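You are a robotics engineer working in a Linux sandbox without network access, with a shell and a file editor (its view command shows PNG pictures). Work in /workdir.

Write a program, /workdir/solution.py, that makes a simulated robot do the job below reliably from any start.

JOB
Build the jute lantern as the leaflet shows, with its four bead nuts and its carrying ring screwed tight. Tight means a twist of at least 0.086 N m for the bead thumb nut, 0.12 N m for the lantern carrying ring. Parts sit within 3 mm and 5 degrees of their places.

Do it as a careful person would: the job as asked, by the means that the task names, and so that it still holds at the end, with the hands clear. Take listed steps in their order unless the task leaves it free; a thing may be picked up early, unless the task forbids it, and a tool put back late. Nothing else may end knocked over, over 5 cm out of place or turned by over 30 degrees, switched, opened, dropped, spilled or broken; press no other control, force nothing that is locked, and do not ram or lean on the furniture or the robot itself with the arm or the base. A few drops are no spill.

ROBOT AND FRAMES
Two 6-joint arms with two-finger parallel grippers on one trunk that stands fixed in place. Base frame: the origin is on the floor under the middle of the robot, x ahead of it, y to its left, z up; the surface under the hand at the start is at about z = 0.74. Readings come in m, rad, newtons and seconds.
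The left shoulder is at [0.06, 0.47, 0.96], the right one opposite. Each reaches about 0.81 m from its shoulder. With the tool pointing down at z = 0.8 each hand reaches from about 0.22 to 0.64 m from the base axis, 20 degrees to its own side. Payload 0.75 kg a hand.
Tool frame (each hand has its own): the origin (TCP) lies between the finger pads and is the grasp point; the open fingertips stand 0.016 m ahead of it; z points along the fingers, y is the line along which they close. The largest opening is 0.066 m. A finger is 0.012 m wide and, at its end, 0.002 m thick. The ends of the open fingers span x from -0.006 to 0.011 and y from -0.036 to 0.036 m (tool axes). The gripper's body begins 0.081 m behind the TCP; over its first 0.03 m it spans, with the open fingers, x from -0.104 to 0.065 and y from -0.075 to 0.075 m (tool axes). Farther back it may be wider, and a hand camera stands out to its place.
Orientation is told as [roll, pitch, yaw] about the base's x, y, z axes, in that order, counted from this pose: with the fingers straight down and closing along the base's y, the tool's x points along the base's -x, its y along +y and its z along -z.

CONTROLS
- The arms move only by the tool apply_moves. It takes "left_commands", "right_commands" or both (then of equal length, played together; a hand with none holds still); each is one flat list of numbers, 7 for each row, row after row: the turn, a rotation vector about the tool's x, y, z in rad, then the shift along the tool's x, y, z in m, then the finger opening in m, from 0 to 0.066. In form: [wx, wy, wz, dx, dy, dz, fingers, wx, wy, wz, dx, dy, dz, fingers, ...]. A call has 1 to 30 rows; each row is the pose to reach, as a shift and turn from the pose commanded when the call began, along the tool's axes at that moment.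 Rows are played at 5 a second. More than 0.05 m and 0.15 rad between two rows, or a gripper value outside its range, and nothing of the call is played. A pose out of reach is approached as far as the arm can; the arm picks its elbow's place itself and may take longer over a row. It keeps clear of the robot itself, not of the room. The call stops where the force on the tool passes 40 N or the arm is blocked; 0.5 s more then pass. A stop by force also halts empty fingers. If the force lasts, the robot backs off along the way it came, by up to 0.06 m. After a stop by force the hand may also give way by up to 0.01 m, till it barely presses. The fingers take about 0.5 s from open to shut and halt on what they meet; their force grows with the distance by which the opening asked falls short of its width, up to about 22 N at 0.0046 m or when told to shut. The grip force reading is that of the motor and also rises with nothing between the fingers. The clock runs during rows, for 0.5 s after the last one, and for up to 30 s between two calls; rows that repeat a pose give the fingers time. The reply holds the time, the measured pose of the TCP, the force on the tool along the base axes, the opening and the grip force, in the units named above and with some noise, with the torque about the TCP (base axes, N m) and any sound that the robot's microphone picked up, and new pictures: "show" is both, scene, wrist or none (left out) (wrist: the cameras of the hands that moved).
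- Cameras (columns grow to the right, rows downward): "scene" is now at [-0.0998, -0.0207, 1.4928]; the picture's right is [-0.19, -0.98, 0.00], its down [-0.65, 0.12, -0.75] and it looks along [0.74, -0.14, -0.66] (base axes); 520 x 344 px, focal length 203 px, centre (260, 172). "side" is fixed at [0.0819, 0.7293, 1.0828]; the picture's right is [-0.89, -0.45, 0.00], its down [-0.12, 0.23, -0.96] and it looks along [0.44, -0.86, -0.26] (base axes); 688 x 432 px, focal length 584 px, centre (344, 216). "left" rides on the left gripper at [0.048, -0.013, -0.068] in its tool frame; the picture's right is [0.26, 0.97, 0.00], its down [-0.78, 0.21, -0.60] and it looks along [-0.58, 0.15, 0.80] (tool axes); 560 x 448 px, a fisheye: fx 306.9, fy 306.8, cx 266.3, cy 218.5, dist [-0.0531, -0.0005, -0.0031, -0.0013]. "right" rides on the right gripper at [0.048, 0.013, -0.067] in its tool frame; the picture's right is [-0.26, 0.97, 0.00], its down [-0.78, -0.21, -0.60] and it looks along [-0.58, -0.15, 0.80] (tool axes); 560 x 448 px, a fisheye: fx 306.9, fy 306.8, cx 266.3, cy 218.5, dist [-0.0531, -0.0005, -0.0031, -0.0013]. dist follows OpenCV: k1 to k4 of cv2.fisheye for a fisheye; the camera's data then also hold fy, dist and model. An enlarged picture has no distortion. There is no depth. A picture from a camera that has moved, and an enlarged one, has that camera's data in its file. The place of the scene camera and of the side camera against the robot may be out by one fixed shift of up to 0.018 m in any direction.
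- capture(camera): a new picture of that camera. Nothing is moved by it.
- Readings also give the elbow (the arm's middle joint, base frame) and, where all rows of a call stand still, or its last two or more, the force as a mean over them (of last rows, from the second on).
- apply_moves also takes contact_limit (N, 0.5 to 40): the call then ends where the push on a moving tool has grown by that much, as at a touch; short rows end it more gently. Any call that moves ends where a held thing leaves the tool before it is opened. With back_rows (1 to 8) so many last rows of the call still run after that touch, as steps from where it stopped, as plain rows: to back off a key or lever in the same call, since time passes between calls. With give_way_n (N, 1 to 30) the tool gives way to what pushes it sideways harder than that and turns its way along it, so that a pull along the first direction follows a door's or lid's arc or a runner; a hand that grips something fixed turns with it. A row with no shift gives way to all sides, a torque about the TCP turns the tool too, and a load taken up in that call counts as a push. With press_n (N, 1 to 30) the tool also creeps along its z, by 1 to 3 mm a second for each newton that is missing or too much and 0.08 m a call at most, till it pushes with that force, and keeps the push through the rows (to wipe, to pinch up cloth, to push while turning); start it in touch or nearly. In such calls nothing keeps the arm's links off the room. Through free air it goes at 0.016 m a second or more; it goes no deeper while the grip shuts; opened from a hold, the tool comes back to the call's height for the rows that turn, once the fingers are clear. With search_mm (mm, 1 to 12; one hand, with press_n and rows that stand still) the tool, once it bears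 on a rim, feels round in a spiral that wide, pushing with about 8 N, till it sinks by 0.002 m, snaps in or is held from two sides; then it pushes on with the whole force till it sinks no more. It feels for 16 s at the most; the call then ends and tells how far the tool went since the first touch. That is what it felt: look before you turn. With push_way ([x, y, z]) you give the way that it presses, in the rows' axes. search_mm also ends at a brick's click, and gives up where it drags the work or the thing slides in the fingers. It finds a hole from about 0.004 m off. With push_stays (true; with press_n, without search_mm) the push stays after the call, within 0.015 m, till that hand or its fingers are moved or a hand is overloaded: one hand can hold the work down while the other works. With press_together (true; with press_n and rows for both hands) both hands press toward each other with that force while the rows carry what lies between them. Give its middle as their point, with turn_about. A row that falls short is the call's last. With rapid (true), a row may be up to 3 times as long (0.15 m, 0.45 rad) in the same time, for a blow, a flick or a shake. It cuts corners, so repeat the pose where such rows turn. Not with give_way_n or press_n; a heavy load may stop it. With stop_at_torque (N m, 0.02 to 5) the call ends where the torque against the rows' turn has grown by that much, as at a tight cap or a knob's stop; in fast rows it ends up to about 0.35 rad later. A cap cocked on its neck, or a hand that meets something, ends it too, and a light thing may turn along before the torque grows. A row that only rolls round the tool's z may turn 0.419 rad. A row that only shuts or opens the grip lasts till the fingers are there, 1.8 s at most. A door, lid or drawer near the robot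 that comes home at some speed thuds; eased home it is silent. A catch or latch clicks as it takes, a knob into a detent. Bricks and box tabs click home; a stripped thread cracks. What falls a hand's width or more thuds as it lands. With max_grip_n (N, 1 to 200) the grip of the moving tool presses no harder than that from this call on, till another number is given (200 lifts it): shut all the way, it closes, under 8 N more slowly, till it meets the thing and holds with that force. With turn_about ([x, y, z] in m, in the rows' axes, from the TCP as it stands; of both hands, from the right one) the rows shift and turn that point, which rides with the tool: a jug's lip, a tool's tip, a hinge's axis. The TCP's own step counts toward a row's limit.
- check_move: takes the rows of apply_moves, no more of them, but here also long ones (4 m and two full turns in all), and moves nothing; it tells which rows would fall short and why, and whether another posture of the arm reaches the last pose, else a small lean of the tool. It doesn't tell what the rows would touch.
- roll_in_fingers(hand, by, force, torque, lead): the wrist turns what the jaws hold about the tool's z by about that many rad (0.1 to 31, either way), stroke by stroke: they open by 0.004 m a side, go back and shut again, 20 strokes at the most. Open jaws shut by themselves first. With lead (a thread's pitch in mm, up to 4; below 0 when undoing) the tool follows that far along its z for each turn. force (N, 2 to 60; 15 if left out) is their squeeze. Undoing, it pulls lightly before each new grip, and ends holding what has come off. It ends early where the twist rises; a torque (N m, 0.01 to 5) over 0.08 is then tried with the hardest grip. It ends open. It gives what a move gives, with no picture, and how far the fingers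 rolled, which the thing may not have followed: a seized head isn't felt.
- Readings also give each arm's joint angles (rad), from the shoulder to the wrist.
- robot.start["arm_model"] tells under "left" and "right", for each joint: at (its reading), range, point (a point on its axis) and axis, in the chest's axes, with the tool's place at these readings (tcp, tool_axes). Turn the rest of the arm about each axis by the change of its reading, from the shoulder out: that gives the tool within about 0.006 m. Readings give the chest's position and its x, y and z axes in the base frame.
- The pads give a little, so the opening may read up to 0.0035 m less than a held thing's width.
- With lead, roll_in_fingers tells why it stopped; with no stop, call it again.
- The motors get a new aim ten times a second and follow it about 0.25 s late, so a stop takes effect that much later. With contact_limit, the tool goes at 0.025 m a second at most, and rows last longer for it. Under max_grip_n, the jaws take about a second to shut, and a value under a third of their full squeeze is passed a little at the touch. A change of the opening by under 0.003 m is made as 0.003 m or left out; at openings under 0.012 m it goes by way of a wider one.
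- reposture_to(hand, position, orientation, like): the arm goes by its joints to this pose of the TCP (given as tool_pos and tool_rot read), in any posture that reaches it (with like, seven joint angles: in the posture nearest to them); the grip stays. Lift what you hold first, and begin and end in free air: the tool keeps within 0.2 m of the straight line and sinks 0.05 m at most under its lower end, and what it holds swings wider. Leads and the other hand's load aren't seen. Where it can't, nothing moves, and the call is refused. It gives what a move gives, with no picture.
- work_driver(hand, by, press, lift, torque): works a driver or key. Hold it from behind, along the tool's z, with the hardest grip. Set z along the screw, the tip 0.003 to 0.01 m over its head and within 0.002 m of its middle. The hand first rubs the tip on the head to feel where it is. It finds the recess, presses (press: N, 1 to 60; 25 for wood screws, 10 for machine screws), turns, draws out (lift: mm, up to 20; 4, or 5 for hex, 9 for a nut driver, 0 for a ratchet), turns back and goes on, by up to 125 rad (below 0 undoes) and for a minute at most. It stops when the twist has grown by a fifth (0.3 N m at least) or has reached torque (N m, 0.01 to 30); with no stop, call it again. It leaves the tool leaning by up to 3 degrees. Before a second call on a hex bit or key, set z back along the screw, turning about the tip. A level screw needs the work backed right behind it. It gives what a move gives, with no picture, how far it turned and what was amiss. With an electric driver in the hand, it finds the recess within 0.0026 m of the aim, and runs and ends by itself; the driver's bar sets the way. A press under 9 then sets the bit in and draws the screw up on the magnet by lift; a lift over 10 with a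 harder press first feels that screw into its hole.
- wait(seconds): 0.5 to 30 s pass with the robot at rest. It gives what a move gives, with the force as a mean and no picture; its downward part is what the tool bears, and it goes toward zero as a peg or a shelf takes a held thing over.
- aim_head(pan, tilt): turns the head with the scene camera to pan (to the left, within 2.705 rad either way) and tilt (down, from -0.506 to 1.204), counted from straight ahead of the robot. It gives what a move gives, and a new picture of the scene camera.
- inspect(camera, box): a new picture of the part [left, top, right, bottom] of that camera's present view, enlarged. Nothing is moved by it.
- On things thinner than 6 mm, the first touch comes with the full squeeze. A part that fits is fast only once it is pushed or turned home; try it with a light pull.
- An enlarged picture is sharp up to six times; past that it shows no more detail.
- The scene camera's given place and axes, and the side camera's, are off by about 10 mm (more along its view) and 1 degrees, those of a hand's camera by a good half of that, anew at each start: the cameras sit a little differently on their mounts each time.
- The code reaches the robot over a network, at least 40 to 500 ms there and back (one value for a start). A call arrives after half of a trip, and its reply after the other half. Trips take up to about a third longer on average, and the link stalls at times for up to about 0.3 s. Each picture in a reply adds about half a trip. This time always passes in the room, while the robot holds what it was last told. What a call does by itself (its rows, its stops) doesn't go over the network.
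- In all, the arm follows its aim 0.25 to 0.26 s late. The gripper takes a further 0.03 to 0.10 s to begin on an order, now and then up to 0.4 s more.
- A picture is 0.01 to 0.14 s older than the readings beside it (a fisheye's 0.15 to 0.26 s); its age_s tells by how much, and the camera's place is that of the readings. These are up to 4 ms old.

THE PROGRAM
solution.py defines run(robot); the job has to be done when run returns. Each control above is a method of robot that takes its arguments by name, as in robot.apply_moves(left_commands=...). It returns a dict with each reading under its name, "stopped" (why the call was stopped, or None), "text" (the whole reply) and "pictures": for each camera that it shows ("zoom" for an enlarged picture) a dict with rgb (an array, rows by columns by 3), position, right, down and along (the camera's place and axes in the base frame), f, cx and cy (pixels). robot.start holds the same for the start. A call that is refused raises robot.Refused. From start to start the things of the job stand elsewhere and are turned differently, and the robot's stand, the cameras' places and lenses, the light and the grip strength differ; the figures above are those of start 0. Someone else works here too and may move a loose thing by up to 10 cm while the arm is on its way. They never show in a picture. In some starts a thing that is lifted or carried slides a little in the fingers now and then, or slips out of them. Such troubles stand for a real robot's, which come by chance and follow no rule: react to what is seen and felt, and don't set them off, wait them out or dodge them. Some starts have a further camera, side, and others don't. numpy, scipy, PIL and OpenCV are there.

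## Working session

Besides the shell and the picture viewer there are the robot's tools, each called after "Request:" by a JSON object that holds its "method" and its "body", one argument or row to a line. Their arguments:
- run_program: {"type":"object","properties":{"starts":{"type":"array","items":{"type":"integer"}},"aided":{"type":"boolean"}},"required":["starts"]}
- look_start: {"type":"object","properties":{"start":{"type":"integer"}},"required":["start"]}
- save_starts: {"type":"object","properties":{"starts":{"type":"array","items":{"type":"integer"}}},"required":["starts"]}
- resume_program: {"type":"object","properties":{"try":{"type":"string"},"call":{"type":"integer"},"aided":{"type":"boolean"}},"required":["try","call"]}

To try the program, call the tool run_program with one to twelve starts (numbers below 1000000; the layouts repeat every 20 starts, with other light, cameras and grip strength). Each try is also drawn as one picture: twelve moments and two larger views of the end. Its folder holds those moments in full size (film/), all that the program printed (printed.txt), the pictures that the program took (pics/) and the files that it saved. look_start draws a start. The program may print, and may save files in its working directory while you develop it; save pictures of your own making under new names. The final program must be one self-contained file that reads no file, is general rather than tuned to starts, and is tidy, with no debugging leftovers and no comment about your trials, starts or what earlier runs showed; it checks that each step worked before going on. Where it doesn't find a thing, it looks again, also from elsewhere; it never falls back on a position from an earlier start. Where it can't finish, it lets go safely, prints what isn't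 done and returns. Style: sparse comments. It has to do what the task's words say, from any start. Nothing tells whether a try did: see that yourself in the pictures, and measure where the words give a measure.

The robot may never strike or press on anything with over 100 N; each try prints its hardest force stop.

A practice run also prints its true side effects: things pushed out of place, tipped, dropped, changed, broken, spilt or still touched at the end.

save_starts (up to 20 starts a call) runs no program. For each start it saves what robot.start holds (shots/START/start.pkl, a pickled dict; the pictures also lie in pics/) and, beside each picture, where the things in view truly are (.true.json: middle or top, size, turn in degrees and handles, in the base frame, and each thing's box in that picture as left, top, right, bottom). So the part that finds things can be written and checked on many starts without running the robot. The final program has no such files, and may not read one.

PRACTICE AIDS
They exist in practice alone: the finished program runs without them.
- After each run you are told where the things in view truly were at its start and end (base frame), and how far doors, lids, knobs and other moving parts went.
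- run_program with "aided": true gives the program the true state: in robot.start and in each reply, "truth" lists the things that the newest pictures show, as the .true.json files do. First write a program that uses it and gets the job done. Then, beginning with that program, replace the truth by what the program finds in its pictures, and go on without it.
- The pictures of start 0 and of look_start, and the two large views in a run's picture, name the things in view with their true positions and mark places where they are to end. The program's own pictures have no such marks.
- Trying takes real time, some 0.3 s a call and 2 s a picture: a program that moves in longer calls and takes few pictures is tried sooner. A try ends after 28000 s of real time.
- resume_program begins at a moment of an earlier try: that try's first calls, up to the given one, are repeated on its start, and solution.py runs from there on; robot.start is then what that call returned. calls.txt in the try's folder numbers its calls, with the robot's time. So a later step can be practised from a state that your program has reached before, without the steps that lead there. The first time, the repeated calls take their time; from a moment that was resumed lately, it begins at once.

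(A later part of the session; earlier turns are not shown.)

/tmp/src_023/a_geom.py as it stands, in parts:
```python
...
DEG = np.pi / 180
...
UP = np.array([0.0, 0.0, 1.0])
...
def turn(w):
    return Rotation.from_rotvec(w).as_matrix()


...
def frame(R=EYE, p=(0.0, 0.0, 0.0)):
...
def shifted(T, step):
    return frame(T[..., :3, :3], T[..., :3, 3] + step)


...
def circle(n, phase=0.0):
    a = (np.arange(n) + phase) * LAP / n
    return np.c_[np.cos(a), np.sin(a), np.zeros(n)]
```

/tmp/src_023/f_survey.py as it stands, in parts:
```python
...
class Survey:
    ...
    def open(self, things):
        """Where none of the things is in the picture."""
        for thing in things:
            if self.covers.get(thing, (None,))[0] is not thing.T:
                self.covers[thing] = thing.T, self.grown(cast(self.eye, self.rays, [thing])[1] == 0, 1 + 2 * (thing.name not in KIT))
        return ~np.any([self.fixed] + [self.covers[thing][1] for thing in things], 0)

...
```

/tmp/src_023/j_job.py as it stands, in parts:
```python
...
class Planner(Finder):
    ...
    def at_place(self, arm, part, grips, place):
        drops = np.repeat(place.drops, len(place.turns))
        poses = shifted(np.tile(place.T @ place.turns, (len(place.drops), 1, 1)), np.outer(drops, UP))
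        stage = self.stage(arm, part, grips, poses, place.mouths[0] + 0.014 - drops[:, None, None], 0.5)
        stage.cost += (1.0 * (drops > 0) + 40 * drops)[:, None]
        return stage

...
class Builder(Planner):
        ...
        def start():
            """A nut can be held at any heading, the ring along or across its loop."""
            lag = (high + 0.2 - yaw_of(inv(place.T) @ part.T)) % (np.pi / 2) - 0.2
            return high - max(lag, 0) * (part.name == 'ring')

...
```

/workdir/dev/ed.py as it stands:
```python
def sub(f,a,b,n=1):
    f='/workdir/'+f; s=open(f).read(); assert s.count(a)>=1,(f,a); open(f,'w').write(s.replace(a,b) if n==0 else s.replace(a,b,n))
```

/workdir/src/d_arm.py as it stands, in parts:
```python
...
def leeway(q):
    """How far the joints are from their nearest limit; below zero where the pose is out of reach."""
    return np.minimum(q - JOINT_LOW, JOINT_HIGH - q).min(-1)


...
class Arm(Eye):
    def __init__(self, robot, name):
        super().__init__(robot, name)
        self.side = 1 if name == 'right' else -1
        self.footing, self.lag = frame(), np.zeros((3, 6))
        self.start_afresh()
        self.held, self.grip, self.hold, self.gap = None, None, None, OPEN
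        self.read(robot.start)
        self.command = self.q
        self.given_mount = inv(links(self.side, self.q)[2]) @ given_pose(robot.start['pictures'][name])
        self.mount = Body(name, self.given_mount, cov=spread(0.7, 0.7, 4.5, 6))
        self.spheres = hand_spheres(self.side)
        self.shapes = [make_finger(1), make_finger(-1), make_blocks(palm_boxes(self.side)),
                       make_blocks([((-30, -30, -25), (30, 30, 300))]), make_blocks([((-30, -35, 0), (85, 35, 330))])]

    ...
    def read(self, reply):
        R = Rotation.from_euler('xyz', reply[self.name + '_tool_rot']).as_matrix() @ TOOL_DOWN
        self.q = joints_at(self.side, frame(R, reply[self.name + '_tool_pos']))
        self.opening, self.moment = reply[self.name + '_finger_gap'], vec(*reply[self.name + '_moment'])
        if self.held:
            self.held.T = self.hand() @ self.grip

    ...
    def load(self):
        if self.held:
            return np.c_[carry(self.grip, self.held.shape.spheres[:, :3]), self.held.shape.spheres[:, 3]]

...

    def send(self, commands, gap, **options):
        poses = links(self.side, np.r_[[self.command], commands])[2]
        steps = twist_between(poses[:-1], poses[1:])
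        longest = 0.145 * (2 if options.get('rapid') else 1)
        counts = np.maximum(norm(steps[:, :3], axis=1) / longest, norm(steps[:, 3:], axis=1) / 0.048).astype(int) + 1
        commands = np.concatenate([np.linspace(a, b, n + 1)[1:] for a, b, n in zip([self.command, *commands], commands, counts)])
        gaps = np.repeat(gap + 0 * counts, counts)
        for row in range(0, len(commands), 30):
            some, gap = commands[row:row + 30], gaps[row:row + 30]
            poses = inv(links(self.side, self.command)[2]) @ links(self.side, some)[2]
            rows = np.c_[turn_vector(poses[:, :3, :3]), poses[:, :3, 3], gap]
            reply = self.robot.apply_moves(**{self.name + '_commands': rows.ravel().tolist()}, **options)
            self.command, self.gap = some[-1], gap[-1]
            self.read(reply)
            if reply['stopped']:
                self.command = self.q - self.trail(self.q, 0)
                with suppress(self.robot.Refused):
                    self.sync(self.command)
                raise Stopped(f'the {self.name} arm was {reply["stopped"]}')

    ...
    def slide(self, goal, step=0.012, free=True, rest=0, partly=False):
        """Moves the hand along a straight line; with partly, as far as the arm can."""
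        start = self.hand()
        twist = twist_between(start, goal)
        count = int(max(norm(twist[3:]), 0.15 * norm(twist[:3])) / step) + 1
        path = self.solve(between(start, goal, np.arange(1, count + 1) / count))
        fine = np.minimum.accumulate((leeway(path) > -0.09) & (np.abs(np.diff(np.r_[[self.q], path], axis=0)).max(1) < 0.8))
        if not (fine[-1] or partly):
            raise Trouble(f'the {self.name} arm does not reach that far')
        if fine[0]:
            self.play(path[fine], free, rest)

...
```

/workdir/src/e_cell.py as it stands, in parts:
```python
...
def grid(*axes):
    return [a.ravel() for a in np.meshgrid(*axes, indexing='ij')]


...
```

```bash
cd /workdir && python3 - <<'EOF'
import pickle
s=pickle.load(open('shots/0/start.pkl','rb'))
m=s['arm_model']['right']
print(type(m), m.keys() if isinstance(m,dict) else len(m))
for j in m['joints'] if 'joints' in m else []: print(j)
EOF
grep -h -i "short\|out of reach\|limit" runs/023_start*/log.txt | cut -c1-260 | awk '{ $1="";$2=""; print }' | sort | uniq -c | sort -rn | head -20; grep -c . runs/023_start122/calls.txt; sed -n 200,203p runs/023_start122/calls.txt | cut -c1-300; cat dev/harness.py
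```

```text
<class 'dict'> dict_keys(['at', 'range', 'point', 'axis', 'slides', 'tcp', 'tool_axes'])
2227
200 261.9 s apply_moves
201 264.4 s apply_moves
202 264.5 s capture
203 264.6 s inspect
exec(open('/workdir/dev/plan1.py').read().split("if __name__")[0].replace('Cell(R)','Builder(R)'))
import traceback
cv2.setNumThreads(1)
START=int(os.getcwd().split('start')[-1].split('_')[0]) if 'start' in os.getcwd() else 0
LOG=open('log.txt','w',buffering=1) if 'runs' in os.getcwd() else sys.stdout
STATE=dict(calls=0,t=0,looks=0)
U=np.r_[[DEG]*3,[MM]*3]
def log(*a):
    print(f'[{STATE["calls"]} {STATE["t"]:.0f}s]',*[f'{x:.2f}' if isinstance(x,(float,np.floating)) else x for x in a],file=LOG)
def note(*a):
    log(*a)
    if a[0]=='TROUBLE' and 'ValueError' in a[1] or 'LinAlg' in str(a[-1]): traceback.print_exc(file=LOG)
SERVO=[]
_send=Arm.send
def send(self,commands,gap,**o):
    q,c=self.q,self.command
    try: _send(self,commands,gap,**o)
    finally: SERVO.append((STATE['calls'],self.name,q,c,commands[-6:],len(commands),self.q,self.lag.copy(),gap,sys._getframe(2).f_code.co_name,sys._getframe(3).f_code.co_name))
Arm.send=send
class Spy:
    def __init__(s,robot): s.r=robot; s.start=robot.start; s.Refused=robot.Refused; s.last=robot.start
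    def __getattr__(s,k):
        f=getattr(s.r,k)
        def g(**kw):
            r=f(**kw); STATE['calls']+=1
            if 'time_s' in r: STATE['t']=r['time_s']
            if 'left_tool_pos' in r: s.last=r
            if r.get('stopped'): log('STOPPED',r['stopped'])
            for line in r.get('text','').split('\n'):
                if k not in('capture','inspect','aim_head') and not line.startswith(('left','right','time_s','chest','head','stopped')) and line.strip(): log('TEXT',line[:200])
            return r
        return g
def pose_text(T): return f'p{T[:3,3]/MM} lean{np.r_[T[:2,2]/DEG]} yaw{yaw_of(T)/DEG:.1f}'
_look=Cell.look
def look(self,eyes,subjects=(),*a,**k):
    before=[e.camera().T for e in eyes]; was=[s.T for s in subjects]; t=time.process_time()
    r=_look(self,eyes,subjects,*a,**k); STATE['looks']+=1; n=STATE['looks']
    log(f'look{n}',f'q={self.quality:.2f}',*[f'{e.name[0]}{twist_between(T,e.camera().T)/U}' for e,T in zip(eyes,before)],'base',twist_between(frame(),self.base.T)[2:5]/U[2:5],f'{time.process_time()-t:.1f}s')
    for s,T,x in zip(subjects,was,r): log('   ',s.name,f'{x[0]:.2f}/{x[1]}',pose_text(s.T),'d',twist_between(T,s.T)/U)
    if self.views:
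        os.makedirs('looks',exist_ok=True); W=self.things()
        sheet([overlay(v,W,self.landmarks+self.built+list(subjects),spacing=9) for v in self.views],f'looks/{n:03d}.jpg',min(3,len(self.views)))
    return r
Cell.look=look
def true_start(w):
    for a in w.arms: a.sync(HOME)
    B=trueB(START)
    pic=w.robot.aim_head(pan=float(np.arctan2(B[1],B[0]+.1)),tilt=0.86)['pictures']['scene']
    w.stand_at(at(*-B)); w.parts=true_parts(w,START)
    cam=Body('scene',shifted(given_pose(pic),-B),cov=spread(1,1,15,15))
    fit([View(pic,cam)],w.things(),[cam],w.landmarks+w.parts,starts=64,rounds=6); cam.cov=cam.cov*9+spread(.1,.1,1,1); w.head.pose=cam
    w.look([w.head],spots=[(vec(0,y,.03),.13) for y in(-.28,0,.28)])
    w.stand_at(w.head.pose.T@inv(given_pose(pic)))
    log('footing',twist_between(at(*-B),w.trunk.T)/U)
def tune(w,a):
    w.tune(a); log(a.name,'errors',a.errors/np.r_[[DEG]*9,[MM]*3,[DEG]*3,[MM]*3],'mount',twist_between(a.given_mount,a.mount.T)/U)
def P(w,kind): return [p for p in w.parts if p.name==kind]
def guarded(go):
    def run(robot):
        try: go(Spy(robot))
        except Exception: traceback.print_exc(file=LOG); print(traceback.format_exc()[-200:])
        pickle.dump(SERVO,open('servo.pkl','wb')); print('calls',STATE['calls'],'robot s',STATE['t'],'cpu',round(time.process_time()),'MB',__import__('resource').getrusage(0).ru_maxrss//1024)
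    return run

def state(w,a): r=w.robot.last; return f"gap {r[a.name+'_finger_gap']*1e3:.1f} F {r[a.name+'_finger_force']} f {np.array(r[a.name+'_ft_force'])} m {np.array(r[a.name+'_moment'])}"
def checkpoint(w,name):
    r=w.robot; views=w.views,w.surveys,w.overviews; w.views=None; w.surveys=w.overviews=[]; objs=[w,w.head,*w.arms]
    for o in objs: o.robot=None
    import types
    def dump(o):
        if isinstance(o,(Body,Eye,Cell)): return o
    sh={id(s):k for k,s in w.shapes.items()}
    class Pk(pickle.Pickler):
        def persistent_id(self,o):
            if isinstance(o,Shape) and id(o) in sh: return ('shape',sh[id(o)])
            if isinstance(o,type) and o.__name__ in globals() and globals()[o.__name__] is o and o.__module__ not in('numpy',): return ('class',o.__name__)
    g=w.grips; w.grips=None; m=w.mishaps; w.mishaps=None
    Pk(open(f'ck_{name}_{STATE["calls"]}_{STATE["t"]:.1f}.pkl','wb')).dump((w,dict(STATE))); w.grips=g; w.mishaps=m; w.views,w.surveys,w.overviews=views
    for o in objs: o.robot=r
    log('CHECKPOINT',name)
def restore(robot):
    t=robot.start['time_s']
    if t<1: return None,None
    f=[f for f in sorted(glob.glob(f'/workdir/runs/*_start{START}*/ck_*_*_*.pkl')) if abs(float(f[:-4].split('_')[-1])-t)<.35][-1]; log('restore',f,t)
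    S={k:m(DIM) for k,m in MAKERS.items()}
    class Un(pickle.Unpickler):
        def persistent_load(self,p): return S[p[1]] if p[0]=='shape' else globals()[p[1]]
    w,st=Un(open(f,'rb')).load(); STATE.update(st); w.grips=make_grips(w.shapes); w.mishaps=(Trouble,robot.Refused,ValueError); w.done=getattr(w,'done',[])
    for o in (w,w.head,*w.arms): o.robot=robot
    return w,os.path.basename(f).split('_')[1]
```

```bash
cd /workdir && python3 - <<'EOF'
import pickle, numpy as np, glob
np.set_printoptions(precision=3,suppress=True,linewidth=200)
s=pickle.load(open('shots/0/start.pkl','rb'))
print(np.array(s['arm_model']['right']['range']))
for f in sorted(glob.glob('runs/023_start*/servo.pkl')):
    S=pickle.load(open(f,'rb'))
    C=np.concatenate([x[4] for x in S]); Q=np.array([x[6] for x in S])
    print(f[5:17],'cmd',C.min(0),C.max(0),'qmax',Q.max(0)[[1,4]])
EOF
grep -h "TEXT\|STOPPED" runs/023_start*/log.txt | cut -c1-200 | awk '{ $1="";$2=""; print }' | sed 's/[0-9.]\+/N/g' | sort | uniq -c | sort -rn | head
```

```text
[[-3.054  3.054]
 [-1.815  1.222]
 [ 0.     0.   ]
 [ 0.035  3.107]
 [-3.054  3.054]
 [-1.833  2.199]
 [-3.054  3.054]]
      2   STOPPED stopped in row N (right hand): the held thing left the tool; the commanded pose is now the measured oneTraceback (most recent call last):
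  File "<stdin>", line 7, in <module>
ValueError: need at least one array to concatenate
```

```bash
cd /workdir && cat tools/build_log.py dev/extra_cap.py; cat tools/build.py
```

```text
"""Self-contained build that keeps the notes and logs: python3 tools/build_log.py OUT [extra.py]"""
import glob,sys,re
text=''.join(open(f).read() for f in sorted(glob.glob('/workdir/src/*.py')))
lib=open('/workdir/dev/lib.py').read(); h=open('/workdir/dev/harness.py').read()
tail='\nimport glob,os,pickle,sys,time,json\n'+lib[lib.index('np.set_printoptions'):lib.index('PL=[')]
tail+=h[h.index('import traceback'):h.index('_send=Arm.send')]+h[h.index('class Spy'):h.index('def true_start')]+h[h.index('def P(w'):h.index('def restore')]
tail+='''
_fit_in,_prepare=Builder.fit_in,Builder.prepare
def fit_in(self,place):
    n=len(self.done); log('STEP',n,place.kind); _fit_in(self,place); checkpoint(self,str(n+1))
def prepare(self):
    _prepare(self); checkpoint(self,'0')
Builder.fit_in,Builder.prepare=fit_in,prepare
'''
if len(sys.argv)>2: tail+=open(sys.argv[2]).read()
tail+='run=guarded(run)\n'
out="import os\nos.environ['OPENBLAS_NUM_THREADS']='1'\n"+text+tail
compile(out,'solution.py','exec'); open(sys.argv[1],'w').write(out); print(out.count('\n'),'lines')
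_play=Arm.play
STEP0=[0]
def play(self,*a,**k):
    if STATE['t']>5000 or STATE['t']-STEP0[0]>1100: raise RuntimeError('time')
    return _play(self,*a,**k)
Arm.play=play
_fit2=Builder.fit_in
def fit2(self,place):
    STEP0[0]=STATE['t']; _fit2(self,place)
Builder.fit_in=fit2
"""Concatenates src/*.py into one clean file: python3 tools/build.py OUT"""
import ast,glob,sys
text=''.join(open(f).read() for f in sorted(glob.glob('/workdir/src/*.py')))
drop=set()
for node in ast.walk(ast.parse(text)):
    if isinstance(node,ast.Expr) and isinstance(node.value,ast.Call) and getattr(node.value.func,'id','')=='note': drop|=set(range(node.lineno,node.end_lineno+1))
out=''.join(l for n,l in enumerate(text.splitlines(True),1) if n not in drop)
out=out.replace('\n\n# ----','\n\n\n# ----').replace('\n\n\n\n# ----','\n\n\n# ----')
compile(out,'solution.py','exec'); open(sys.argv[1],'w').write(out); print(out.count('\n'),'lines')
```

```bash
cd /workdir && export OPENBLAS_NUM_THREADS=1; python3 - <<'EOF'
exec(open('/workdir/dev/ed.py').read())
sub('src/d_arm.py', """        self.footing, self.lag = frame(), np.zeros((3, 6))
""", """        self.footing, self.lag = frame(), np.zeros((3, 6))
        self.range = 0.998 * np.delete(robot.start['arm_model'][name]['range'], 2, 0).T
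""")
sub('src/d_arm.py', """    def send(self, commands, gap, **options):
""", """    def send(self, commands, gap, **options):
        commands = np.clip(commands, *self.range)
""")
sub('src/d_arm.py', "(leeway(path) > -0.09)", "(leeway(path) > -0.08)")
sub('src/j_job.py', """        drops = np.repeat(place.drops, len(place.turns))
        poses = shifted(np.tile(place.T @ place.turns, (len(place.drops), 1, 1)), np.outer(drops, UP))
        stage = self.stage(arm, part, grips, poses, place.mouths[0] + 0.014 - drops[:, None, None], 0.5)
        stage.cost += (1.0 * (drops > 0) + 40 * drops)[:, None]
""", """        \"\"\"A socket or candle that has sagged in the hand may go in leaning a little.\"\"\"
        leans = np.r_[[0 * UP], circle(6) * 2.5 * DEG][:None if len(grips.T) == 1 and part.name in ('socket', 'candle') else 1]
        drops, i, k = grid(place.drops, range(len(leans)), range(len(place.turns)))
        poses = shifted(place.T @ frame(turn(leans[i])) @ place.turns[k], np.outer(drops, UP))
        stage = self.stage(arm, part, grips, poses, place.mouths[0] + 0.014 - drops[:, None, None], 0.5)
        stage.cost += (1.0 * (drops > 0) + 40 * drops + 0.7 * (i > 0))[:, None]
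""")
EOF
(timeout 570 python3 dev/mock.py 0 1 2 3 4 5 6 7 8 9 > /tmp/a.txt 2>&1 &  timeout 570 python3 dev/mock.py 10 11 12 13 14 15 16 17 18 19 > /tmp/b.txt 2>&1; wait); cat /tmp/a.txt /tmp/b.txt | cut -c1-900
```

```text
0 2684s cpu34 | soc: picL3.3 setL3.2 picR1.9 insR1.5 | can: picR0.7 insR0.7 | pos: picL1.1 insL0.8 | pos: picR0.4 insR0.3 | pos: picL0.2 insL0.2 | pos: picR0.1 insR0.1 | pan: picR0.7 insR0.7 | pan: picL0.5 insL0.5 | pan: picL0.6 insL0.5 | pan: picR0.1 insR0.1 | pla: picL0.2 insL0.2 | nut: picR1.0 insR0.3 arcR84@40 377s | nut: picR1.1 insR0.2 arcR132@30 322s | nut: picL1.0 insL0.1 arcR132@30 317s | nut: picR0.6 insR0.1 arcR216@0 225s | roo: picR0.1 insR0.1 | rin: picR0.4 insR0.2 arcR124@40 402s
1 3066s cpu39 | soc: picL4.1 setL4.0 picR2.7 insR2.7 | can: picR3.3 insR3.2 | pos: picL2.7 insL2.7 | pos: picR1.3 insR1.0 | pos: picR0.4 insR0.4 | pos: picL1.4 setL1.4 picR0.2 insR0.1 | pan: picR3.6 insR3.2 | pan: picL1.6 insL1.5 low-1.0 | pan: picR1.8 insR1.7 low-1.0 | pan: picL2.2 hanL2.1 insR0.3 | pla: picL0.5 insL0.4 | nut: picL1.3 insL0.4 arcL40@40 542s | nut: picR1.6 insR0.2 arcR100@40 347s | nut: picL1.4 insL0.3 arcL112@40 339s | nut: picR2.5 insR1.7 arcR160@20 306s | roo: picR0.2 insR0.1 | rin: picR0.3 insR0.2 arcR92@40 401s
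2 3097s cpu41 | soc: picL4.1 setL4.1 picR2.7 insR2.7 | can: picR3.3 insR3.2 | pos: picL2.7 insL2.7 | pos: picR1.3 insR1.0 | pos: picR0.4 insR0.4 | pos: picL1.5 setL1.4 picR0.2 insR0.1 | pan: picR3.6 insR3.2 | pan: picL1.6 insL1.5 low-1.0 | pan: picR1.8 insR1.7 low-1.0 | pan: picL2.2 hanL2.1 insR0.3 | pla: picL0.5 insL0.4 | nut: picR2.0 insR1.3 arcL40@40 542s | nut: picR1.6 insR0.2 arcR100@40 353s | nut: picR1.4 insR0.3 arcL112@40 350s | nut: picR1.1 insR0.1 arcR160@20 321s | roo: picR0.2 insR0.1 | rin: picR0.8 insR0.8 arcR92@40 398s
3 2393s cpu39 | soc: picR2.1 setR1.7 picR0.4 insR0.4 | can: picR0.0 insR0.0 | pos: picR0.2 insR0.2 | pos: picR0.1 insR0.1 | pos: picR0.1 insR0.1 | pos: picR0.1 insR0.1 | pan: picR0.1 insR0.1 | pan: picL2.1 hanL2.0 insR0.1 | pan: picR0.0 insR0.0 | pan: picL2.1 hanL2.0 insR0.1 | pla: picR0.3 insR0.1 | nut: picR0.8 insR0.1 arcR160@20 309s | nut: picR0.6 insR0.1 arcR216@0 234s | nut: picR0.6 insR0.1 arcR212@0 234s | nut: picR0.6 insR0.1 arcR212@0 224s | roo: picR0.0 insR0.0 | rin: picR0.8 insR0.7 arcR212@0 265s
4 2441s cpu32 | soc: picL2.0 setL1.9 picR0.6 insR0.4 | can: picR0.7 insR0.3 | pos: picR0.6 insR0.6 | pos: picR0.1 insR0.1 | pos: picR0.2 insR0.1 | pos: picR0.2 insR0.1 | pan: picR0.1 insR0.1 | pan: picL0.5 insL0.5 | pan: picR0.1 insR0.1 | pan: picL2.1 hanL2.0 insR0.1 | pla: picL0.3 insL0.2 | nut: picR1.0 insR0.1 arcR140@30 322s | nut: picR0.6 insR0.1 arcR212@0 233s | nut: picR0.6 insR0.1 arcR216@0 217s | nut: picR0.6 insR0.1 arcR216@0 219s | roo: picR0.0 insR0.0 | rin: picR0.8 insR0.7 arcR156@10 337s
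5 2591s cpu34 | soc: picL2.0 setL1.9 picR0.5 insR0.4 | can: picR0.3 insR0.0 | pos: picR0.6 insR0.5 | pos: picR0.1 insR0.1 | pos: picR0.1 insR0.1 | pos: picR0.2 insR0.1 | pan: picR0.2 insR0.2 | pan: picL2.0 hanL2.0 insR0.1 | pan: picR0.1 insR0.1 | pan: picL2.1 hanL2.0 insR0.1 | pla: picR0.7 insR0.3 | nut: picR1.1 insR0.2 arcR136@30 343s | nut: picR0.6 insR0.1 arcR212@0 226s | nut: picR0.9 insR0.1 arcR216@0 243s | nut: picR3.0 insR1.5 arcR216@0 234s | roo: picR0.0 insR0.0 | rin: picR0.8 insR0.7 arcR156@20 400s
6 2623s cpu32 | soc: picL2.0 setL1.9 picR0.6 insR0.5 | can: picR0.2 insR0.1 | pos: picR1.2 insR1.2 | pos: picR0.2 insR0.2 | pos: picR0.2 insR0.2 | pos: picR0.3 insR0.2 | pan: picR0.5 insR0.4 | pan: picL1.5 insL1.5 low-1.0 | pan: picR0.3 insR0.3 | pan: picL2.1 hanL2.0 insR0.1 | pla: picL0.5 insL0.3 | nut: picR1.3 insR0.2 arcR116@40 336s | nut: picR0.8 insR0.1 arcR156@20 321s | nut: picL1.6 insL0.2 arcR164@10 249s | nut: picR2.7 insR1.9 arcR216@0 240s | roo: picR0.1 insR0.0 | rin: picR0.8 insR0.7 arcR136@30 395s
7 2439s cpu38 | soc: picL3.1 setL2.2 picR0.4 insR0.4 | can: picR0.4 insR0.1 | pos: picR0.2 insR0.2 | pos: picR0.1 insR0.1 | pos: picR0.1 insR0.1 | pos: picR0.1 insR0.1 | pan: picR0.1 insR0.1 | pan: picL2.1 hanL2.0 insR0.1 | pan: picR0.0 insR0.0 | pan: picL2.1 hanL2.0 insR0.1 | pla: picR0.3 insR0.1 | nut: picR0.8 insR0.1 arcR160@20 310s | nut: picR0.7 insR0.1 arcR216@0 257s | nut: picR0.8 insR0.1 arcR212@0 233s | nut: picR1.0 insR0.1 arcR212@0 233s | roo: picR0.0 insR0.0 | rin: picR0.8 insR0.7 arcR212@0 265s
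8 2907s cpu43 | soc: picL3.6 setL3.6 picR2.2 insR2.1 | can: picR2.3 setR2.1 picR0.9 insR0.8 | pos: picR2.0 insR2.0 | pos: picR0.6 insR0.6 | pos: picR0.7 insR0.6 | pos: picR0.4 insR0.3 | pan: picR2.8 insR2.5 | pan: picL2.0 hanL2.0 insR0.1 | pan: picR0.5 insR0.4 | pan: picL2.2 hanL2.0 insR0.1 | pla: picL1.3 insL0.7 low-0.2 | nut: picR1.0 insR0.3 arcR80@40 420s | nut: picR1.3 insR0.1 arcR116@30 327s | nut: picR1.1 insR0.2 arcR136@30 326s | nut: picR0.9 insR0.1 arcR216@0 239s | roo: picR0.1 insR0.1 | rin: picR0.8 insR0.7 arcR116@40 400s
9 2574s cpu38 | soc: picL2.3 setL2.1 picR0.5 insR0.4 | can: picR0.1 insR0.0 | pos: picR0.6 insR0.5 | pos: picR0.1 insR0.1 | pos: picR0.1 insR0.1 | pos: picR0.2 insR0.1 | pan: picR0.2 insR0.2 | pan: picL2.0 hanL2.0 insR0.1 | pan: picR0.1 insR0.1 | pan: picL2.1 hanL2.0 insR0.1 | pla: picR0.7 insR0.3 | nut: picR1.1 insR0.2 arcR136@30 342s | nut: picR0.6 insR0.1 arcR212@0 233s | nut: picR0.6 insR0.1 arcR216@0 219s | nut: picR2.9 insR1.6 arcR216@0 249s | roo: picR0.0 insR0.0 | rin: picR0.8 insR0.7 arcR156@20 399s
10 2265s cpu30 | soc: picL1.9 setL1.9 picR0.7 insR0.5 | can: picR0.3 insR0.0 | pos: picR0.1 insR0.1 | pos: picR0.1 insR0.1 | pos: picR0.1 insR0.1 | pos: picR0.1 insR0.1 | pan: picR0.0 insR0.0 | pan: picR1.7 insR1.4 low-1.0 | pan: picR0.0 insR0.0 | pan: picL2.1 hanL2.0 insR0.1 | pla: picR0.2 insR0.0 | nut: picR0.6 insR0.1 arcR216@0 242s | nut: picR0.6 insR0.1 arcR216@0 223s | nut: picR0.6 insR0.1 arcR216@0 218s | nut: picR0.6 insR0.1 arcR216@0 219s | roo: picR0.0 insR0.0 | rin: picR0.4 insR0.2 arcR212@0 271s
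11 2294s cpu29 | soc: picL1.9 setL1.9 picR0.7 insR0.5 | can: picR0.0 insR0.0 | pos: picR0.1 insR0.1 | pos: picR0.1 insR0.1 | pos: picR0.1 insR0.1 | pos: picR0.1 insR0.1 | pan: picR0.0 insR0.0 | pan: picR1.7 insR1.4 low-1.0 | pan: picR0.0 insR0.0 | pan: picL2.1 hanL2.0 insR0.1 | pla: picR0.2 insR0.0 | nut: picR0.6 insR0.1 arcR216@0 238s | nut: picR0.6 insR0.1 arcR216@0 233s | nut: picR0.6 insR0.1 arcR216@0 225s | nut: picR0.6 insR0.1 arcR216@0 240s | roo: picR0.0 insR0.0 | rin: picR0.8 insR0.7 arcR212@0 270s
12 2687s cpu35 | soc: picL3.4 setL3.3 picR2.1 insR1.9 | can: picR0.7 insR0.7 | pos: picL1.1 insL0.8 | pos: picR0.4 insR0.3 | pos: picL0.2 insL0.2 | pos: picR0.1 insR0.1 | pan: picR0.7 insR0.7 | pan: picL0.5 insL0.5 | pan: picL0.6 insL0.5 | pan: picR0.1 insR0.1 | pla: picL0.2 insL0.2 | nut: picR1.7 insR0.4 arcR84@40 388s | nut: picR1.1 insR0.2 arcR132@30 330s | nut: picR1.1 insR0.1 arcR132@30 317s | nut: picR0.6 insR0.1 arcR216@0 226s | roo: picR0.1 insR0.1 | rin: picR0.8 insR0.7 arcR124@40 390s
13 2577s cpu34 | soc: picL2.4 setL2.3 picR0.5 insR0.4 | can: picR0.1 insR0.0 | pos: picR0.6 insR0.5 | pos: picR0.1 insR0.1 | pos: picR0.1 insR0.1 | pos: picR0.2 insR0.1 | pan: picR0.2 insR0.2 | pan: picL2.0 hanL2.0 insR0.1 | pan: picR0.1 insR0.1 | pan: picL2.1 hanL2.0 insR0.1 | pla: picR0.7 insR0.3 | nut: picR1.1 insR0.2 arcR136@30 337s | nut: picR0.6 insR0.1 arcR212@0 236s | nut: picR1.2 insR0.1 arcR216@0 239s | nut: picR2.5 insR1.7 arcR216@0 233s | roo: picR0.0 insR0.0 | rin: picR0.8 insR0.7 arcR156@20 400s
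14 2632s cpu35 | soc: picL6.4 setL3.7 picR0.6 insR0.5 low0.3 | can: picR0.1 insR0.1 | pos: picR1.2 insR1.2 | pos: picR0.2 insR0.2 | pos: picR0.2 insR0.2 | pos: picR0.3 insR0.2 | pan: picR0.5 insR0.4 | pan: picL1.5 insL1.5 low-1.0 | pan: picR0.3 insR0.3 | pan: picL2.1 hanL2.0 insR0.1 | pla: picL0.5 insL0.3 | nut: picR0.8 insR0.2 arcR116@40 328s | nut: picR0.8 insR0.1 arcR156@20 319s | nut: picR0.8 insR0.1 arcR164@10 248s | nut: picR2.8 insR2.0 arcR216@0 253s | roo: picR0.1 insR0.0 | rin: picR1.3 insR0.7 arcR136@30 400s
15 2812s cpu107 | soc: picL3.3 setL3.3 picR1.9 insR1.5 | can: picR3.6 setR3.4 picR2.9 setR2.8 picR0.7 insR0.7 | pos: picL1.1 insL0.8 | pos: picR0.4 insR0.3 | pos: picL0.2 insL0.2 | pos: picR0.1 insR0.1 | pan: picR0.7 insR0.7 | pan: picL0.5 insL0.5 | pan: picL0.6 insL0.5 | pan: picR0.1 insR0.1 | pla: picL0.2 insL0.2 | nut: picR1.1 insR0.3 arcR84@40 379s | nut: picR1.1 insR0.2 arcR132@30 323s | nut: picL1.0 insL0.1 arcR132@30 326s | nut: picR0.7 insR0.1 arcR216@0 241s | roo: picR0.1 insR0.1 | rin: picR1.3 insR1.1 arcR124@40 400s
16 2797s cpu34 | soc: picL2.7 setL2.6 picR0.7 insR0.6 | can: picR0.2 insR0.2 | pos: picR1.2 insR1.2 | pos: picR0.3 insR0.3 | pos: picR0.3 insR0.3 | pos: picR0.2 insR0.1 | pan: picR1.1 insR0.7 | pan: picL2.1 hanL2.0 insR0.1 | pan: picR0.3 insR0.3 | pan: picL2.3 hanL2.1 insR0.3 | pla: picL1.8 hanL1.6 insR0.2 | nut: picR0.8 insR0.2 arcR108@40 348s | nut: picR1.0 insR0.1 arcR144@30 340s | nut: picR1.2 insR0.1 arcR160@10 272s | nut: picR2.0 insR1.2 arcR216@0 245s | roo: picR0.1 insR0.1 | rin: picR0.8 insR0.7 arcR128@30 398s
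17 2512s cpu21 | soc: picL1.0 insL0.9 | can: picR0.7 insR0.7 | pos: picL0.3 insL0.2 | pos: picR0.3 insR0.3 | pos: picL0.1 insL0.1 | pos: picR0.1 insR0.1 | pan: picL0.5 insL0.5 | pan: picR0.1 insR0.1 | pan: picL0.1 insL0.1 | pan: picR0.1 insR0.1 | pla: picL0.1 insL0.0 | nut: picL1.0 insL0.1 arcL144@30 343s | nut: picR1.1 insR0.2 arcR136@30 332s | nut: picL0.7 insL0.1 arcL212@0 249s | nut: picR0.6 insR0.1 arcR216@0 217s | roo: picR0.1 insR0.1 | rin: picR1.3 insR0.7 arcL128@40 399s
18 2286s cpu37 | soc: picL2.1 setL2.0 picR0.4 insR0.4 | can: picR0.1 insR0.0 | pos: picR0.1 insR0.1 | pos: picR0.1 insR0.1 | pos: picR0.1 insR0.1 | pos: picR0.1 insR0.1 | pan: picR0.0 insR0.0 | pan: picL1.6 insL1.6 low-1.0 | pan: picR0.0 insR0.0 | pan: picL2.1 hanL2.0 insR0.1 | pla: picR0.3 insR0.1 | nut: picR0.8 insR0.1 arcR176@10 252s | nut: picR0.6 insR0.1 arcR216@0 233s | nut: picR0.6 insR0.1 arcR212@0 226s | nut: picR0.6 insR0.1 arcR212@0 221s | roo: picR0.0 insR0.0 | rin: picR1.1 insR0.9 arcR216@0 265s
19 2580s cpu32 | soc: picL1.9 setL1.9 picR0.5 insR0.4 | can: picR0.1 insR0.0 | pos: picR0.6 insR0.5 | pos: picR0.1 insR0.1 | pos: picR0.1 insR0.1 | pos: picR0.2 insR0.1 | pan: picR0.2 insR0.2 | pan: picL2.0 hanL2.0 insR0.1 | pan: picR0.1 insR0.1 | pan: picL2.1 hanL2.0 insR0.1 | pla: picR0.7 insR0.3 | nut: picR0.7 insR0.2 arcR136@30 350s | nut: picR0.6 insR0.1 arcR212@0 226s | nut: picR0.6 insR0.1 arcR216@0 219s | nut: picR0.6 insR0.1 arcR216@0 241s | roo: picR0.0 insR0.0 | rin: picR0.8 insR0.7 arcR156@20 399s
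```

```bash
cd /workdir && grep -H "TROUBLE\|STOPPED" runs/023_start*/log.txt | sed 's/runs.023_start//; s/.log.txt//' | cut -c1-170
```

```text
122:[162 214s] TROUBLE Trouble('no hand can bring the socket to its place')
122:[234 300s] TROUBLE Trouble('no hand can bring the socket to its place')
122:[312 420s] TROUBLE Trouble('the right arm does not reach that far')
122:[2169 3253s] TROUBLE Trouble('no hand can bring the ring to its place')
122:[2180 3272s] TROUBLE Trouble('no hand can bring the ring to its place')
122:[2191 3292s] TROUBLE Trouble('no hand can bring the ring to its place')
122:[2202 3311s] TROUBLE Trouble('no hand can bring the ring to its place')
122:[2213 3331s] TROUBLE Trouble('no hand can bring the ring to its place')
122:[2224 3351s] TROUBLE Trouble('no hand can bring the ring to its place')
125:[83 133s] TROUBLE Trouble('the socket is not where it was')
125:[857 1481s] TROUBLE Trouble('the right arm does not reach that far')
128:[156 268s] TROUBLE Trouble('no hand can bring the socket to its place')
128:[1152 2080s] TROUBLE Trouble('the grip missed the nut')
128:[1185 2134s] STOPPED stopped in row 6 (right hand): the held thing left the tool; the commanded pose is now the measured one
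132:[1884 3031s] STOPPED stopped in row 7 (right hand): the held thing left the tool; the commanded pose is now the measured one
132:[1885 3032s] TROUBLE Stopped('the right arm was stopped in row 7 (right hand): the held thing left the tool; the commanded pose is now the measured one')
134:[811 1209s] TROUBLE Trouble('the nut is not where it was')
136:[109 207s] TROUBLE Trouble('the socket is not where it was')
137:[1021 1588s] TROUBLE Trouble('the right arm does not reach that far')
137:[1623 2634s] TROUBLE Trouble('no hand can bring the ring to its place')
137:[1634 2655s] TROUBLE Trouble('no hand can bring the ring to its place')
137:[1645 2675s] TROUBLE Trouble('no hand can bring the ring to its place')
137:[1656 2695s] TROUBLE Trouble('no hand can bring the ring to its place')
137:[1667 2716s] TROUBLE Trouble('no hand can bring the ring to its place')
137:[1678 2737s] TROUBLE Trouble('no hand can bring the ring to its place')
```

```bash
cd /workdir && cat src/c_vision.py
```

```text
# ---------------------------------------------------------------- matching shapes to pictures

class Body:
    """A thing or a camera: its pose in the kit's frame and how unsure that is."""

    def __init__(self, name, T, shape=None, cov=None):
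        self.name, self.T, self.shape, self.cov = name, T, shape, cov
        self.riders, self.label, self.shown = [], None, 1.0

    @property
    def p(self):
        return self.T[:3, 3]


def given_pose(picture):
    return squared(frame(np.c_[picture['right'], picture['down'], picture['along']], picture['position']))


class Lens:
    def __init__(self, picture):
        self.f = vec(picture['f'], picture.get('fy', picture['f']))
        self.centre = vec(picture['cx'], picture['cy']) - 0.5
        self.dist = np.array(picture['dist'], float) if picture.get('model') == 'fisheye' else None
        self.size = vec(*picture['rgb'].shape[1::-1])

    def bend(self, angle):
        return angle * (1 + sum(k * angle ** (2 * i + 2) for i, k in enumerate(self.dist)))

    def project(self, local):
        if self.dist is None:
            return local[:, :2] / np.maximum(local[:, 2:], 1e-4) * self.f + self.centre
        angle = np.minimum(np.arctan2(norm(local[:, :2], axis=1), local[:, 2]), 1.45)
        return unit(local[:, :2]) * self.bend(angle)[:, None] * self.f + self.centre

    def rays(self, pixels):
        flat = (pixels - self.centre) / self.f
        if self.dist is None:
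            return unit(np.c_[flat, np.ones(len(flat))])
        angles = np.linspace(0, 1.45, 600)
        angle = np.interp(norm(flat, axis=1), self.bend(angles), angles)[:, None]
        return np.c_[unit(flat) * np.sin(angle), np.cos(angle)]

    def shows(self, pixels, margin=3):
        inside = np.all((pixels > margin) & (pixels < self.size - 1 - margin), axis=1)
        return inside if self.dist is None else inside & (norm((pixels - self.centre) / self.f, axis=1) < 0.96)


def tones(rgb):
    r, g, b = np.moveaxis(np.log((rgb.astype(np.float32) + 10) / 180), -1, 0)
    return np.stack([(r + g + b) / 3, r - g, (r + g) / 2 - b], -1)


class View:
    def __init__(self, picture, camera):
        self.camera, self.lens, self.rgb = camera, Lens(picture), picture['rgb']
        self.levels = {}

    def level(self, k):
        if k not in self.levels:
            self.levels = {k: cv2.GaussianBlur(self.rgb.astype(np.float32), (0, 0), 0.6 * k)}
        return self.levels[k]

    def project(self, points):
        return self.lens.project(carry(inv(self.camera.T), np.atleast_2d(points)))

    def sample(self, points):
        return cv2.remap(self.rgb, self.project(points)[None].astype(np.float32), None, cv2.INTER_LINEAR)[0]

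    def rays(self, pixels):
        return self.lens.rays(np.atleast_2d(pixels)) @ self.camera.T[:3, :3].T

    def on_level(self, pixels, z):
        rays = self.rays(pixels)
        return self.camera.p + rays * ((z - self.camera.p[2]) / np.minimum(rays[:, 2], -1e-3))[:, None]


def cast(eye, rays, things):
    """For each ray: distance, index of the thing hit, paint and upward part of the normal."""
    n = len(rays)
    depth, owner, paint, rise = np.full(n, 9.0), np.full(n, -1), np.zeros(n, int), np.zeros(n)

    def near(origin, ways, middle, radius):
        gap = middle - origin
        rest = gap @ gap - radius ** 2
        return np.flatnonzero(ways @ gap > np.sqrt(rest)) if rest > 0 else np.arange(len(ways))

    for k, thing in enumerate(things):
        shape, R = thing.shape, thing.T[:3, :3]
        some = near(eye, rays, R @ shape.middle + thing.p, shape.radius)
        if not len(some):
            continue
        origin, ways = (eye - thing.p) @ R, rays[some] @ R
        for planes, paints, middle, radius, _, _ in shape.solids:
            few = near(origin, ways, middle, radius)
            if not len(few):
                continue
            slope = ways[few] @ planes[:, :3].T
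            t = -(planes[:, :3] @ origin + planes[:, 3]) / np.where(slope == 0, 1e-12, slope)
            entering = np.where(slope < 0, t, -np.inf)
            face, enter = entering.argmax(1), entering.max(1)
            hit = (enter > 0.02) & (enter < np.where(slope >= 0, t, np.inf).min(1)) & (enter < depth[some[few]])
            i, face = some[few[hit]], face[hit]
            depth[i], owner[i], paint[i], rise[i] = enter[hit], k, paints[face], planes[face, :3] @ R[2]
    return depth, owner, paint, rise


def visible_edges(view, things, wanted, spacing):
    """Outline samples of the wanted things that this view shows, with the surfaces on their two sides."""
    eye, parts = view.camera.p, []
    for k, thing in enumerate(things):
        if thing in wanted:
            points, tangents, *rest = thing.shape.outline(carry(inv(thing.T), eye))
            parts.append([carry(thing.T, points), tangents @ thing.T[:3, :3].T, *rest, np.full(len(points), k)])
    X, tangent, length, weight, rank, owner = (np.concatenate(p) for p in zip(*parts))
    uv = view.project(X)
    along = (view.project(X + tangent * 1e-5) - uv) / 1e-5
    distance = norm(X - eye, axis=1)
    keep = np.flatnonzero(view.lens.shows(uv) & (weight > 0) & (rank * spacing < norm(along, axis=1) * length)
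                          & ((X - eye) @ view.camera.T[:3, 2] > 0.2 * distance))
    X, uv, weight, owner, distance = X[keep], uv[keep], weight[keep], owner[keep], distance[keep]
    normal = unit(along[keep]) @ vec([0, 1], [-1, 0])
    grain = distance / view.lens.f[0]
    aside = normal * np.maximum(0.8, 0.45 * MM / grain)[:, None]
    depth, hit, paint, rise = (a.reshape(2, -1) for a in cast(eye, view.rays(np.r_[uv - aside, uv + aside]), things))
    slack = 3.5 * MM + 4 * grain
    own = hit == owner
    seen = np.any(own & (np.abs(depth - distance) < 2 * slack), 0) & np.all(depth > distance - np.where(own, 2, 1) * slack, 0)
    seen &= np.any(depth > distance - 0.3 * MM - grain, 0) | ((depth[0] + depth[1]) / 2 > distance - slack / 3)
    flat = np.all(own, 0) & (paint[0] == paint[1]) & (np.abs(rise[0] - rise[1]) < 0.02) & (rise[0] > 0.7)
    seen &= ~flat | (np.abs(depth[0] - depth[1]) > slack)
    X, uv, normal = X[seen], uv[seen], normal[seen]
    pull = np.stack([np.sum((view.project(X + EYE[i] * 1e-5) - uv) * normal, 1) for i in range(3)], 1) / 1e-5
    return dict(X=X, uv=uv, normal=normal, pull=pull, weight=weight[seen], owner=owner[seen],
                paint=paint[:, seen], rise=rise[:, seen])


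def hue_match(seen, paint):
    expected = PALETTE[paint][:, None]
    bleach = np.clip((seen[..., 0] - 0.05) / 0.3, 0, 1) + 0.6 * np.clip((-1.2 - seen[..., 0]) / 0.7, 0, 1)
    hue = expected[..., 1:3]
    share = np.sum(seen[..., 1:] * hue, -1) / np.maximum(np.sum(hue * hue, -1), 1e-6)
    miss = seen[..., 1:] - hue * np.clip(share, 0.85 * (1 - bleach), 1.3)[..., None]
    return np.exp(-0.5 * np.sum(miss * miss, -1) / expected[..., 3] ** 2)


def edge_candidates(view, edges, scale, reach, count=4):
    """The likeliest places of each edge along its normal (pixels), and their strengths."""
    steps = np.arange(-reach - 3, reach + 4) * scale
    normal = edges['normal']
    colour = 0
    for side in (-1.5, 0, 1.5):
        middle = edges['uv'] + normal[:, ::-1] * [side * scale, -side * scale]
        grid = (middle[:, None] + normal[:, None] * steps[:, None]).astype(np.float32)
        colour = colour + cv2.remap(view.level(scale), grid, None, cv2.INTER_LINEAR, borderMode=cv2.BORDER_REPLICATE) / 3
    profile = tones(colour)
    change = profile[:, 4:-2] - profile[:, 2:-4]
    size = norm(change * [1, 1.3, 1], axis=-1)
    paint = edges['paint']
    shade = PALETTE[paint, 0] + 0.35 * edges['rise']
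    known = np.all(PALETTE[paint, 3] < 1, 0)
    contrast = np.where(known, shade[1] - shade[0], 0)[:, None]
    doubt = np.where(change[..., 0] * contrast < 0, np.clip(np.abs(contrast) / 0.3 - 0.9, 0, 1), 0)
    hue = np.where(known[:, None], PALETTE[paint[1], 1:3] - PALETTE[paint[0], 1:3], 0)
    hue_step = np.sum(change[..., 1:] * unit(hue)[:, None], -1)
    by_hue = norm(hue, axis=1)[:, None] > 0.55
    size = np.where(by_hue, 1.3 * np.maximum(hue_step, 0) + 0.2 * size, size)
    trust = (0.04 + hue_match(profile[:, :-6], paint[0]) * hue_match(profile[:, 6:], paint[1])) * (1 - 0.85 * doubt * ~by_hue)
    before, centre, after = size[:, :-2], size[:, 1:-1], size[:, 2:]
    strength = np.where((centre > before) & (centre >= after), centre ** 2 / (centre ** 2 + 0.006) * trust[:, 1:-1], 0)
    strength *= 0.4 + 0.6 * centre / np.maximum(centre.max(1, keepdims=True), 1e-6)
    best = np.argsort(-strength, 1)[:, :count]
    rows = np.arange(len(best))[:, None]
    slope = colour[:, 2:] - colour[:, :-2]
    way = slope[rows, best + 3] / (colour[rows, best + 4] + 10) ** 2
    way = np.where(by_hue[..., None], (hue @ vec([1, -1, 0], [0.5, 0.5, -1]))[:, None] / (colour[rows, best + 4] + 10), way)
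    near = np.sum(slope[rows[..., None], best[..., None] + np.arange(1, 6)] * way[:, :, None], -1)
    top = 1 + near[..., 1:4].argmax(-1)
    before, centre, after = (np.take_along_axis(near, top[..., None] + k, -1)[..., 0] for k in (-1, 0, 1))
    place = steps[best + 2 + top] + scale * np.clip(0.5 * (after - before) / np.maximum(2 * centre - before - after, 1e-9), -0.5, 0.5)
    return place, strength[rows, best]


def settle(J, place, strength, weight, width, mean, root, starts):
    """Annealed soft matching in units of the prior, from several starts; returns the best step and its information."""
    A = (J @ root / width[:, None]).astype(np.float32)
    place = ((place - (J @ mean)[:, None]) / width[:, None]).astype(np.float32)
    strength, weight, size = strength.astype(np.float32), weight.astype(np.float32), A.shape[1]
    z, loose = starts
    z = z.astype(np.float32)
    pairs = (A[:, :, None] * A[:, None, :]).reshape(len(A), -1)
    for n, sigma in enumerate(np.r_[np.geomspace(max(loose, 1.0), 1.0, 7), 1.0, 1.0].astype(np.float32)):
        miss = place - (z @ A.T)[:, :, None]
        fitness = strength * np.exp(np.maximum(-0.5 * (miss / sigma) ** 2, -30))
        total = fitness.sum(2) + 0.12
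        score = np.log(total / 0.12) @ weight * 0.25 - 0.5 * np.sum(z * z, 1)
        if n in (4, 8):
            order = np.argsort(-score)[:6 if n == 4 else 1]
            z, miss, fitness, total = z[order], miss[order], fitness[order], total[order]
        share = weight / total * 0.25 / sigma ** 2
        H = ((fitness.sum(2) * share) @ pairs).reshape(-1, size, size).astype(float) + np.eye(size)
        z = z + np.linalg.solve(H, (((fitness * miss).sum(2) * share) @ A - z)[..., None])[..., 0].astype(np.float32)
    return z[0].astype(float), H[0], 1 - 0.12 / total[0]


def fit(views, things, free, wanted=None, starts=24, rounds=4, spacing=7.0):
    """Moves the free bodies so that the outlines of the wanted things fall on the pictures' edges.

    Returns, for each wanted thing, the share of its visible outline that was found and the number of its samples.
    """
    wanted = things if wanted is None else wanted
    prior = [body.T for body in free]
    groups = [[body] + [rider for rider in body.riders if rider not in free] for body in free]
    size = 6 * len(free)
    root = np.zeros((size, size))
    for k, body in enumerate(free):
        values, axes = np.linalg.eigh(body.cov)
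        root[6 * k:6 * k + 6, 6 * k:6 * k + 6] = axes * np.sqrt(np.maximum(values, 1e-14))
    doubt, random, result = root, np.random.default_rng(0), {thing: (0.0, 0) for thing in wanted}
    for n in range(rounds):
        rows = []
        for view in views:
            edges = visible_edges(view, things, wanted, spacing * (1.5 if n == 0 and rounds > 2 else 1))
            if not len(edges['X']):
                continue
            J = np.zeros((len(edges['X']), size))
            for k, body in enumerate(free):
                sign = -1 if body is view.camera else np.isin(edges['owner'], [i for i, thing in enumerate(things) if thing in groups[k]])
                J[:, 6 * k:6 * k + 6] = np.c_[np.cross(edges['X'] - body.p, edges['pull']), edges['pull']] * np.reshape(sign, (-1, 1))
            unsure = np.percentile(norm(J @ doubt, axis=1), 75)
            scale = int(np.clip(round(unsure / 6), 1, 6))
            place, strength = edge_candidates(view, edges, scale, int(np.clip(2.8 * unsure / scale + 5, 6, 26)))
            grain = norm(edges['pull'], axis=1) * MM
            width = np.hypot(0.8 * scale, 0.2 * grain)
            rows.append((J, place, strength, edges['weight'], width, edges['owner'], np.full(len(J), unsure) / width))
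        if not rows:
            return result
        J, place, strength, weight, width, owner, loose = (np.concatenate(part) for part in zip(*rows))
        mean = np.concatenate([twist_between(body.T, T) for body, T in zip(free, prior)])
        loose = float(np.percentile(loose, 75))
        count = starts if n == 0 else max(starts // 4, 1) if loose > 2 else 1
        trial = random.normal(size=(count, size)) * 1.2
        trial[0] = 0
        z, H, found = settle(J, place, strength, weight, width, mean, root,
                             (np.linalg.solve(root, doubt @ trial.T - mean[:, None]).T, loose * (0.5 if count > 1 else 1)))
        step = mean + root @ z
        for k, body in enumerate(free):
            move = nudged(body.T, step[6 * k:6 * k + 6]) @ inv(body.T)
            for member in groups[k]:
                member.T = squared(move @ member.T)
        values, axes = np.linalg.eigh(H)
        doubt = root @ axes * np.minimum(np.maximum(4 / np.sqrt(values), 0.3 ** (n + 1)), 1)
        result = {thing: (float(found[mine].mean()), int(mine.sum())) if mine.any() else (0.0, 0)
                  for thing in wanted for mine in [owner == things.index(thing)]}
        if loose < 2 and np.percentile(np.abs(J @ step) / width, 90) < 0.7:
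            break
    cov = root @ np.linalg.solve(H, root.T)
    for k, body in enumerate(free):
        body.cov = cov[6 * k:6 * k + 6, 6 * k:6 * k + 6]
    return result
```

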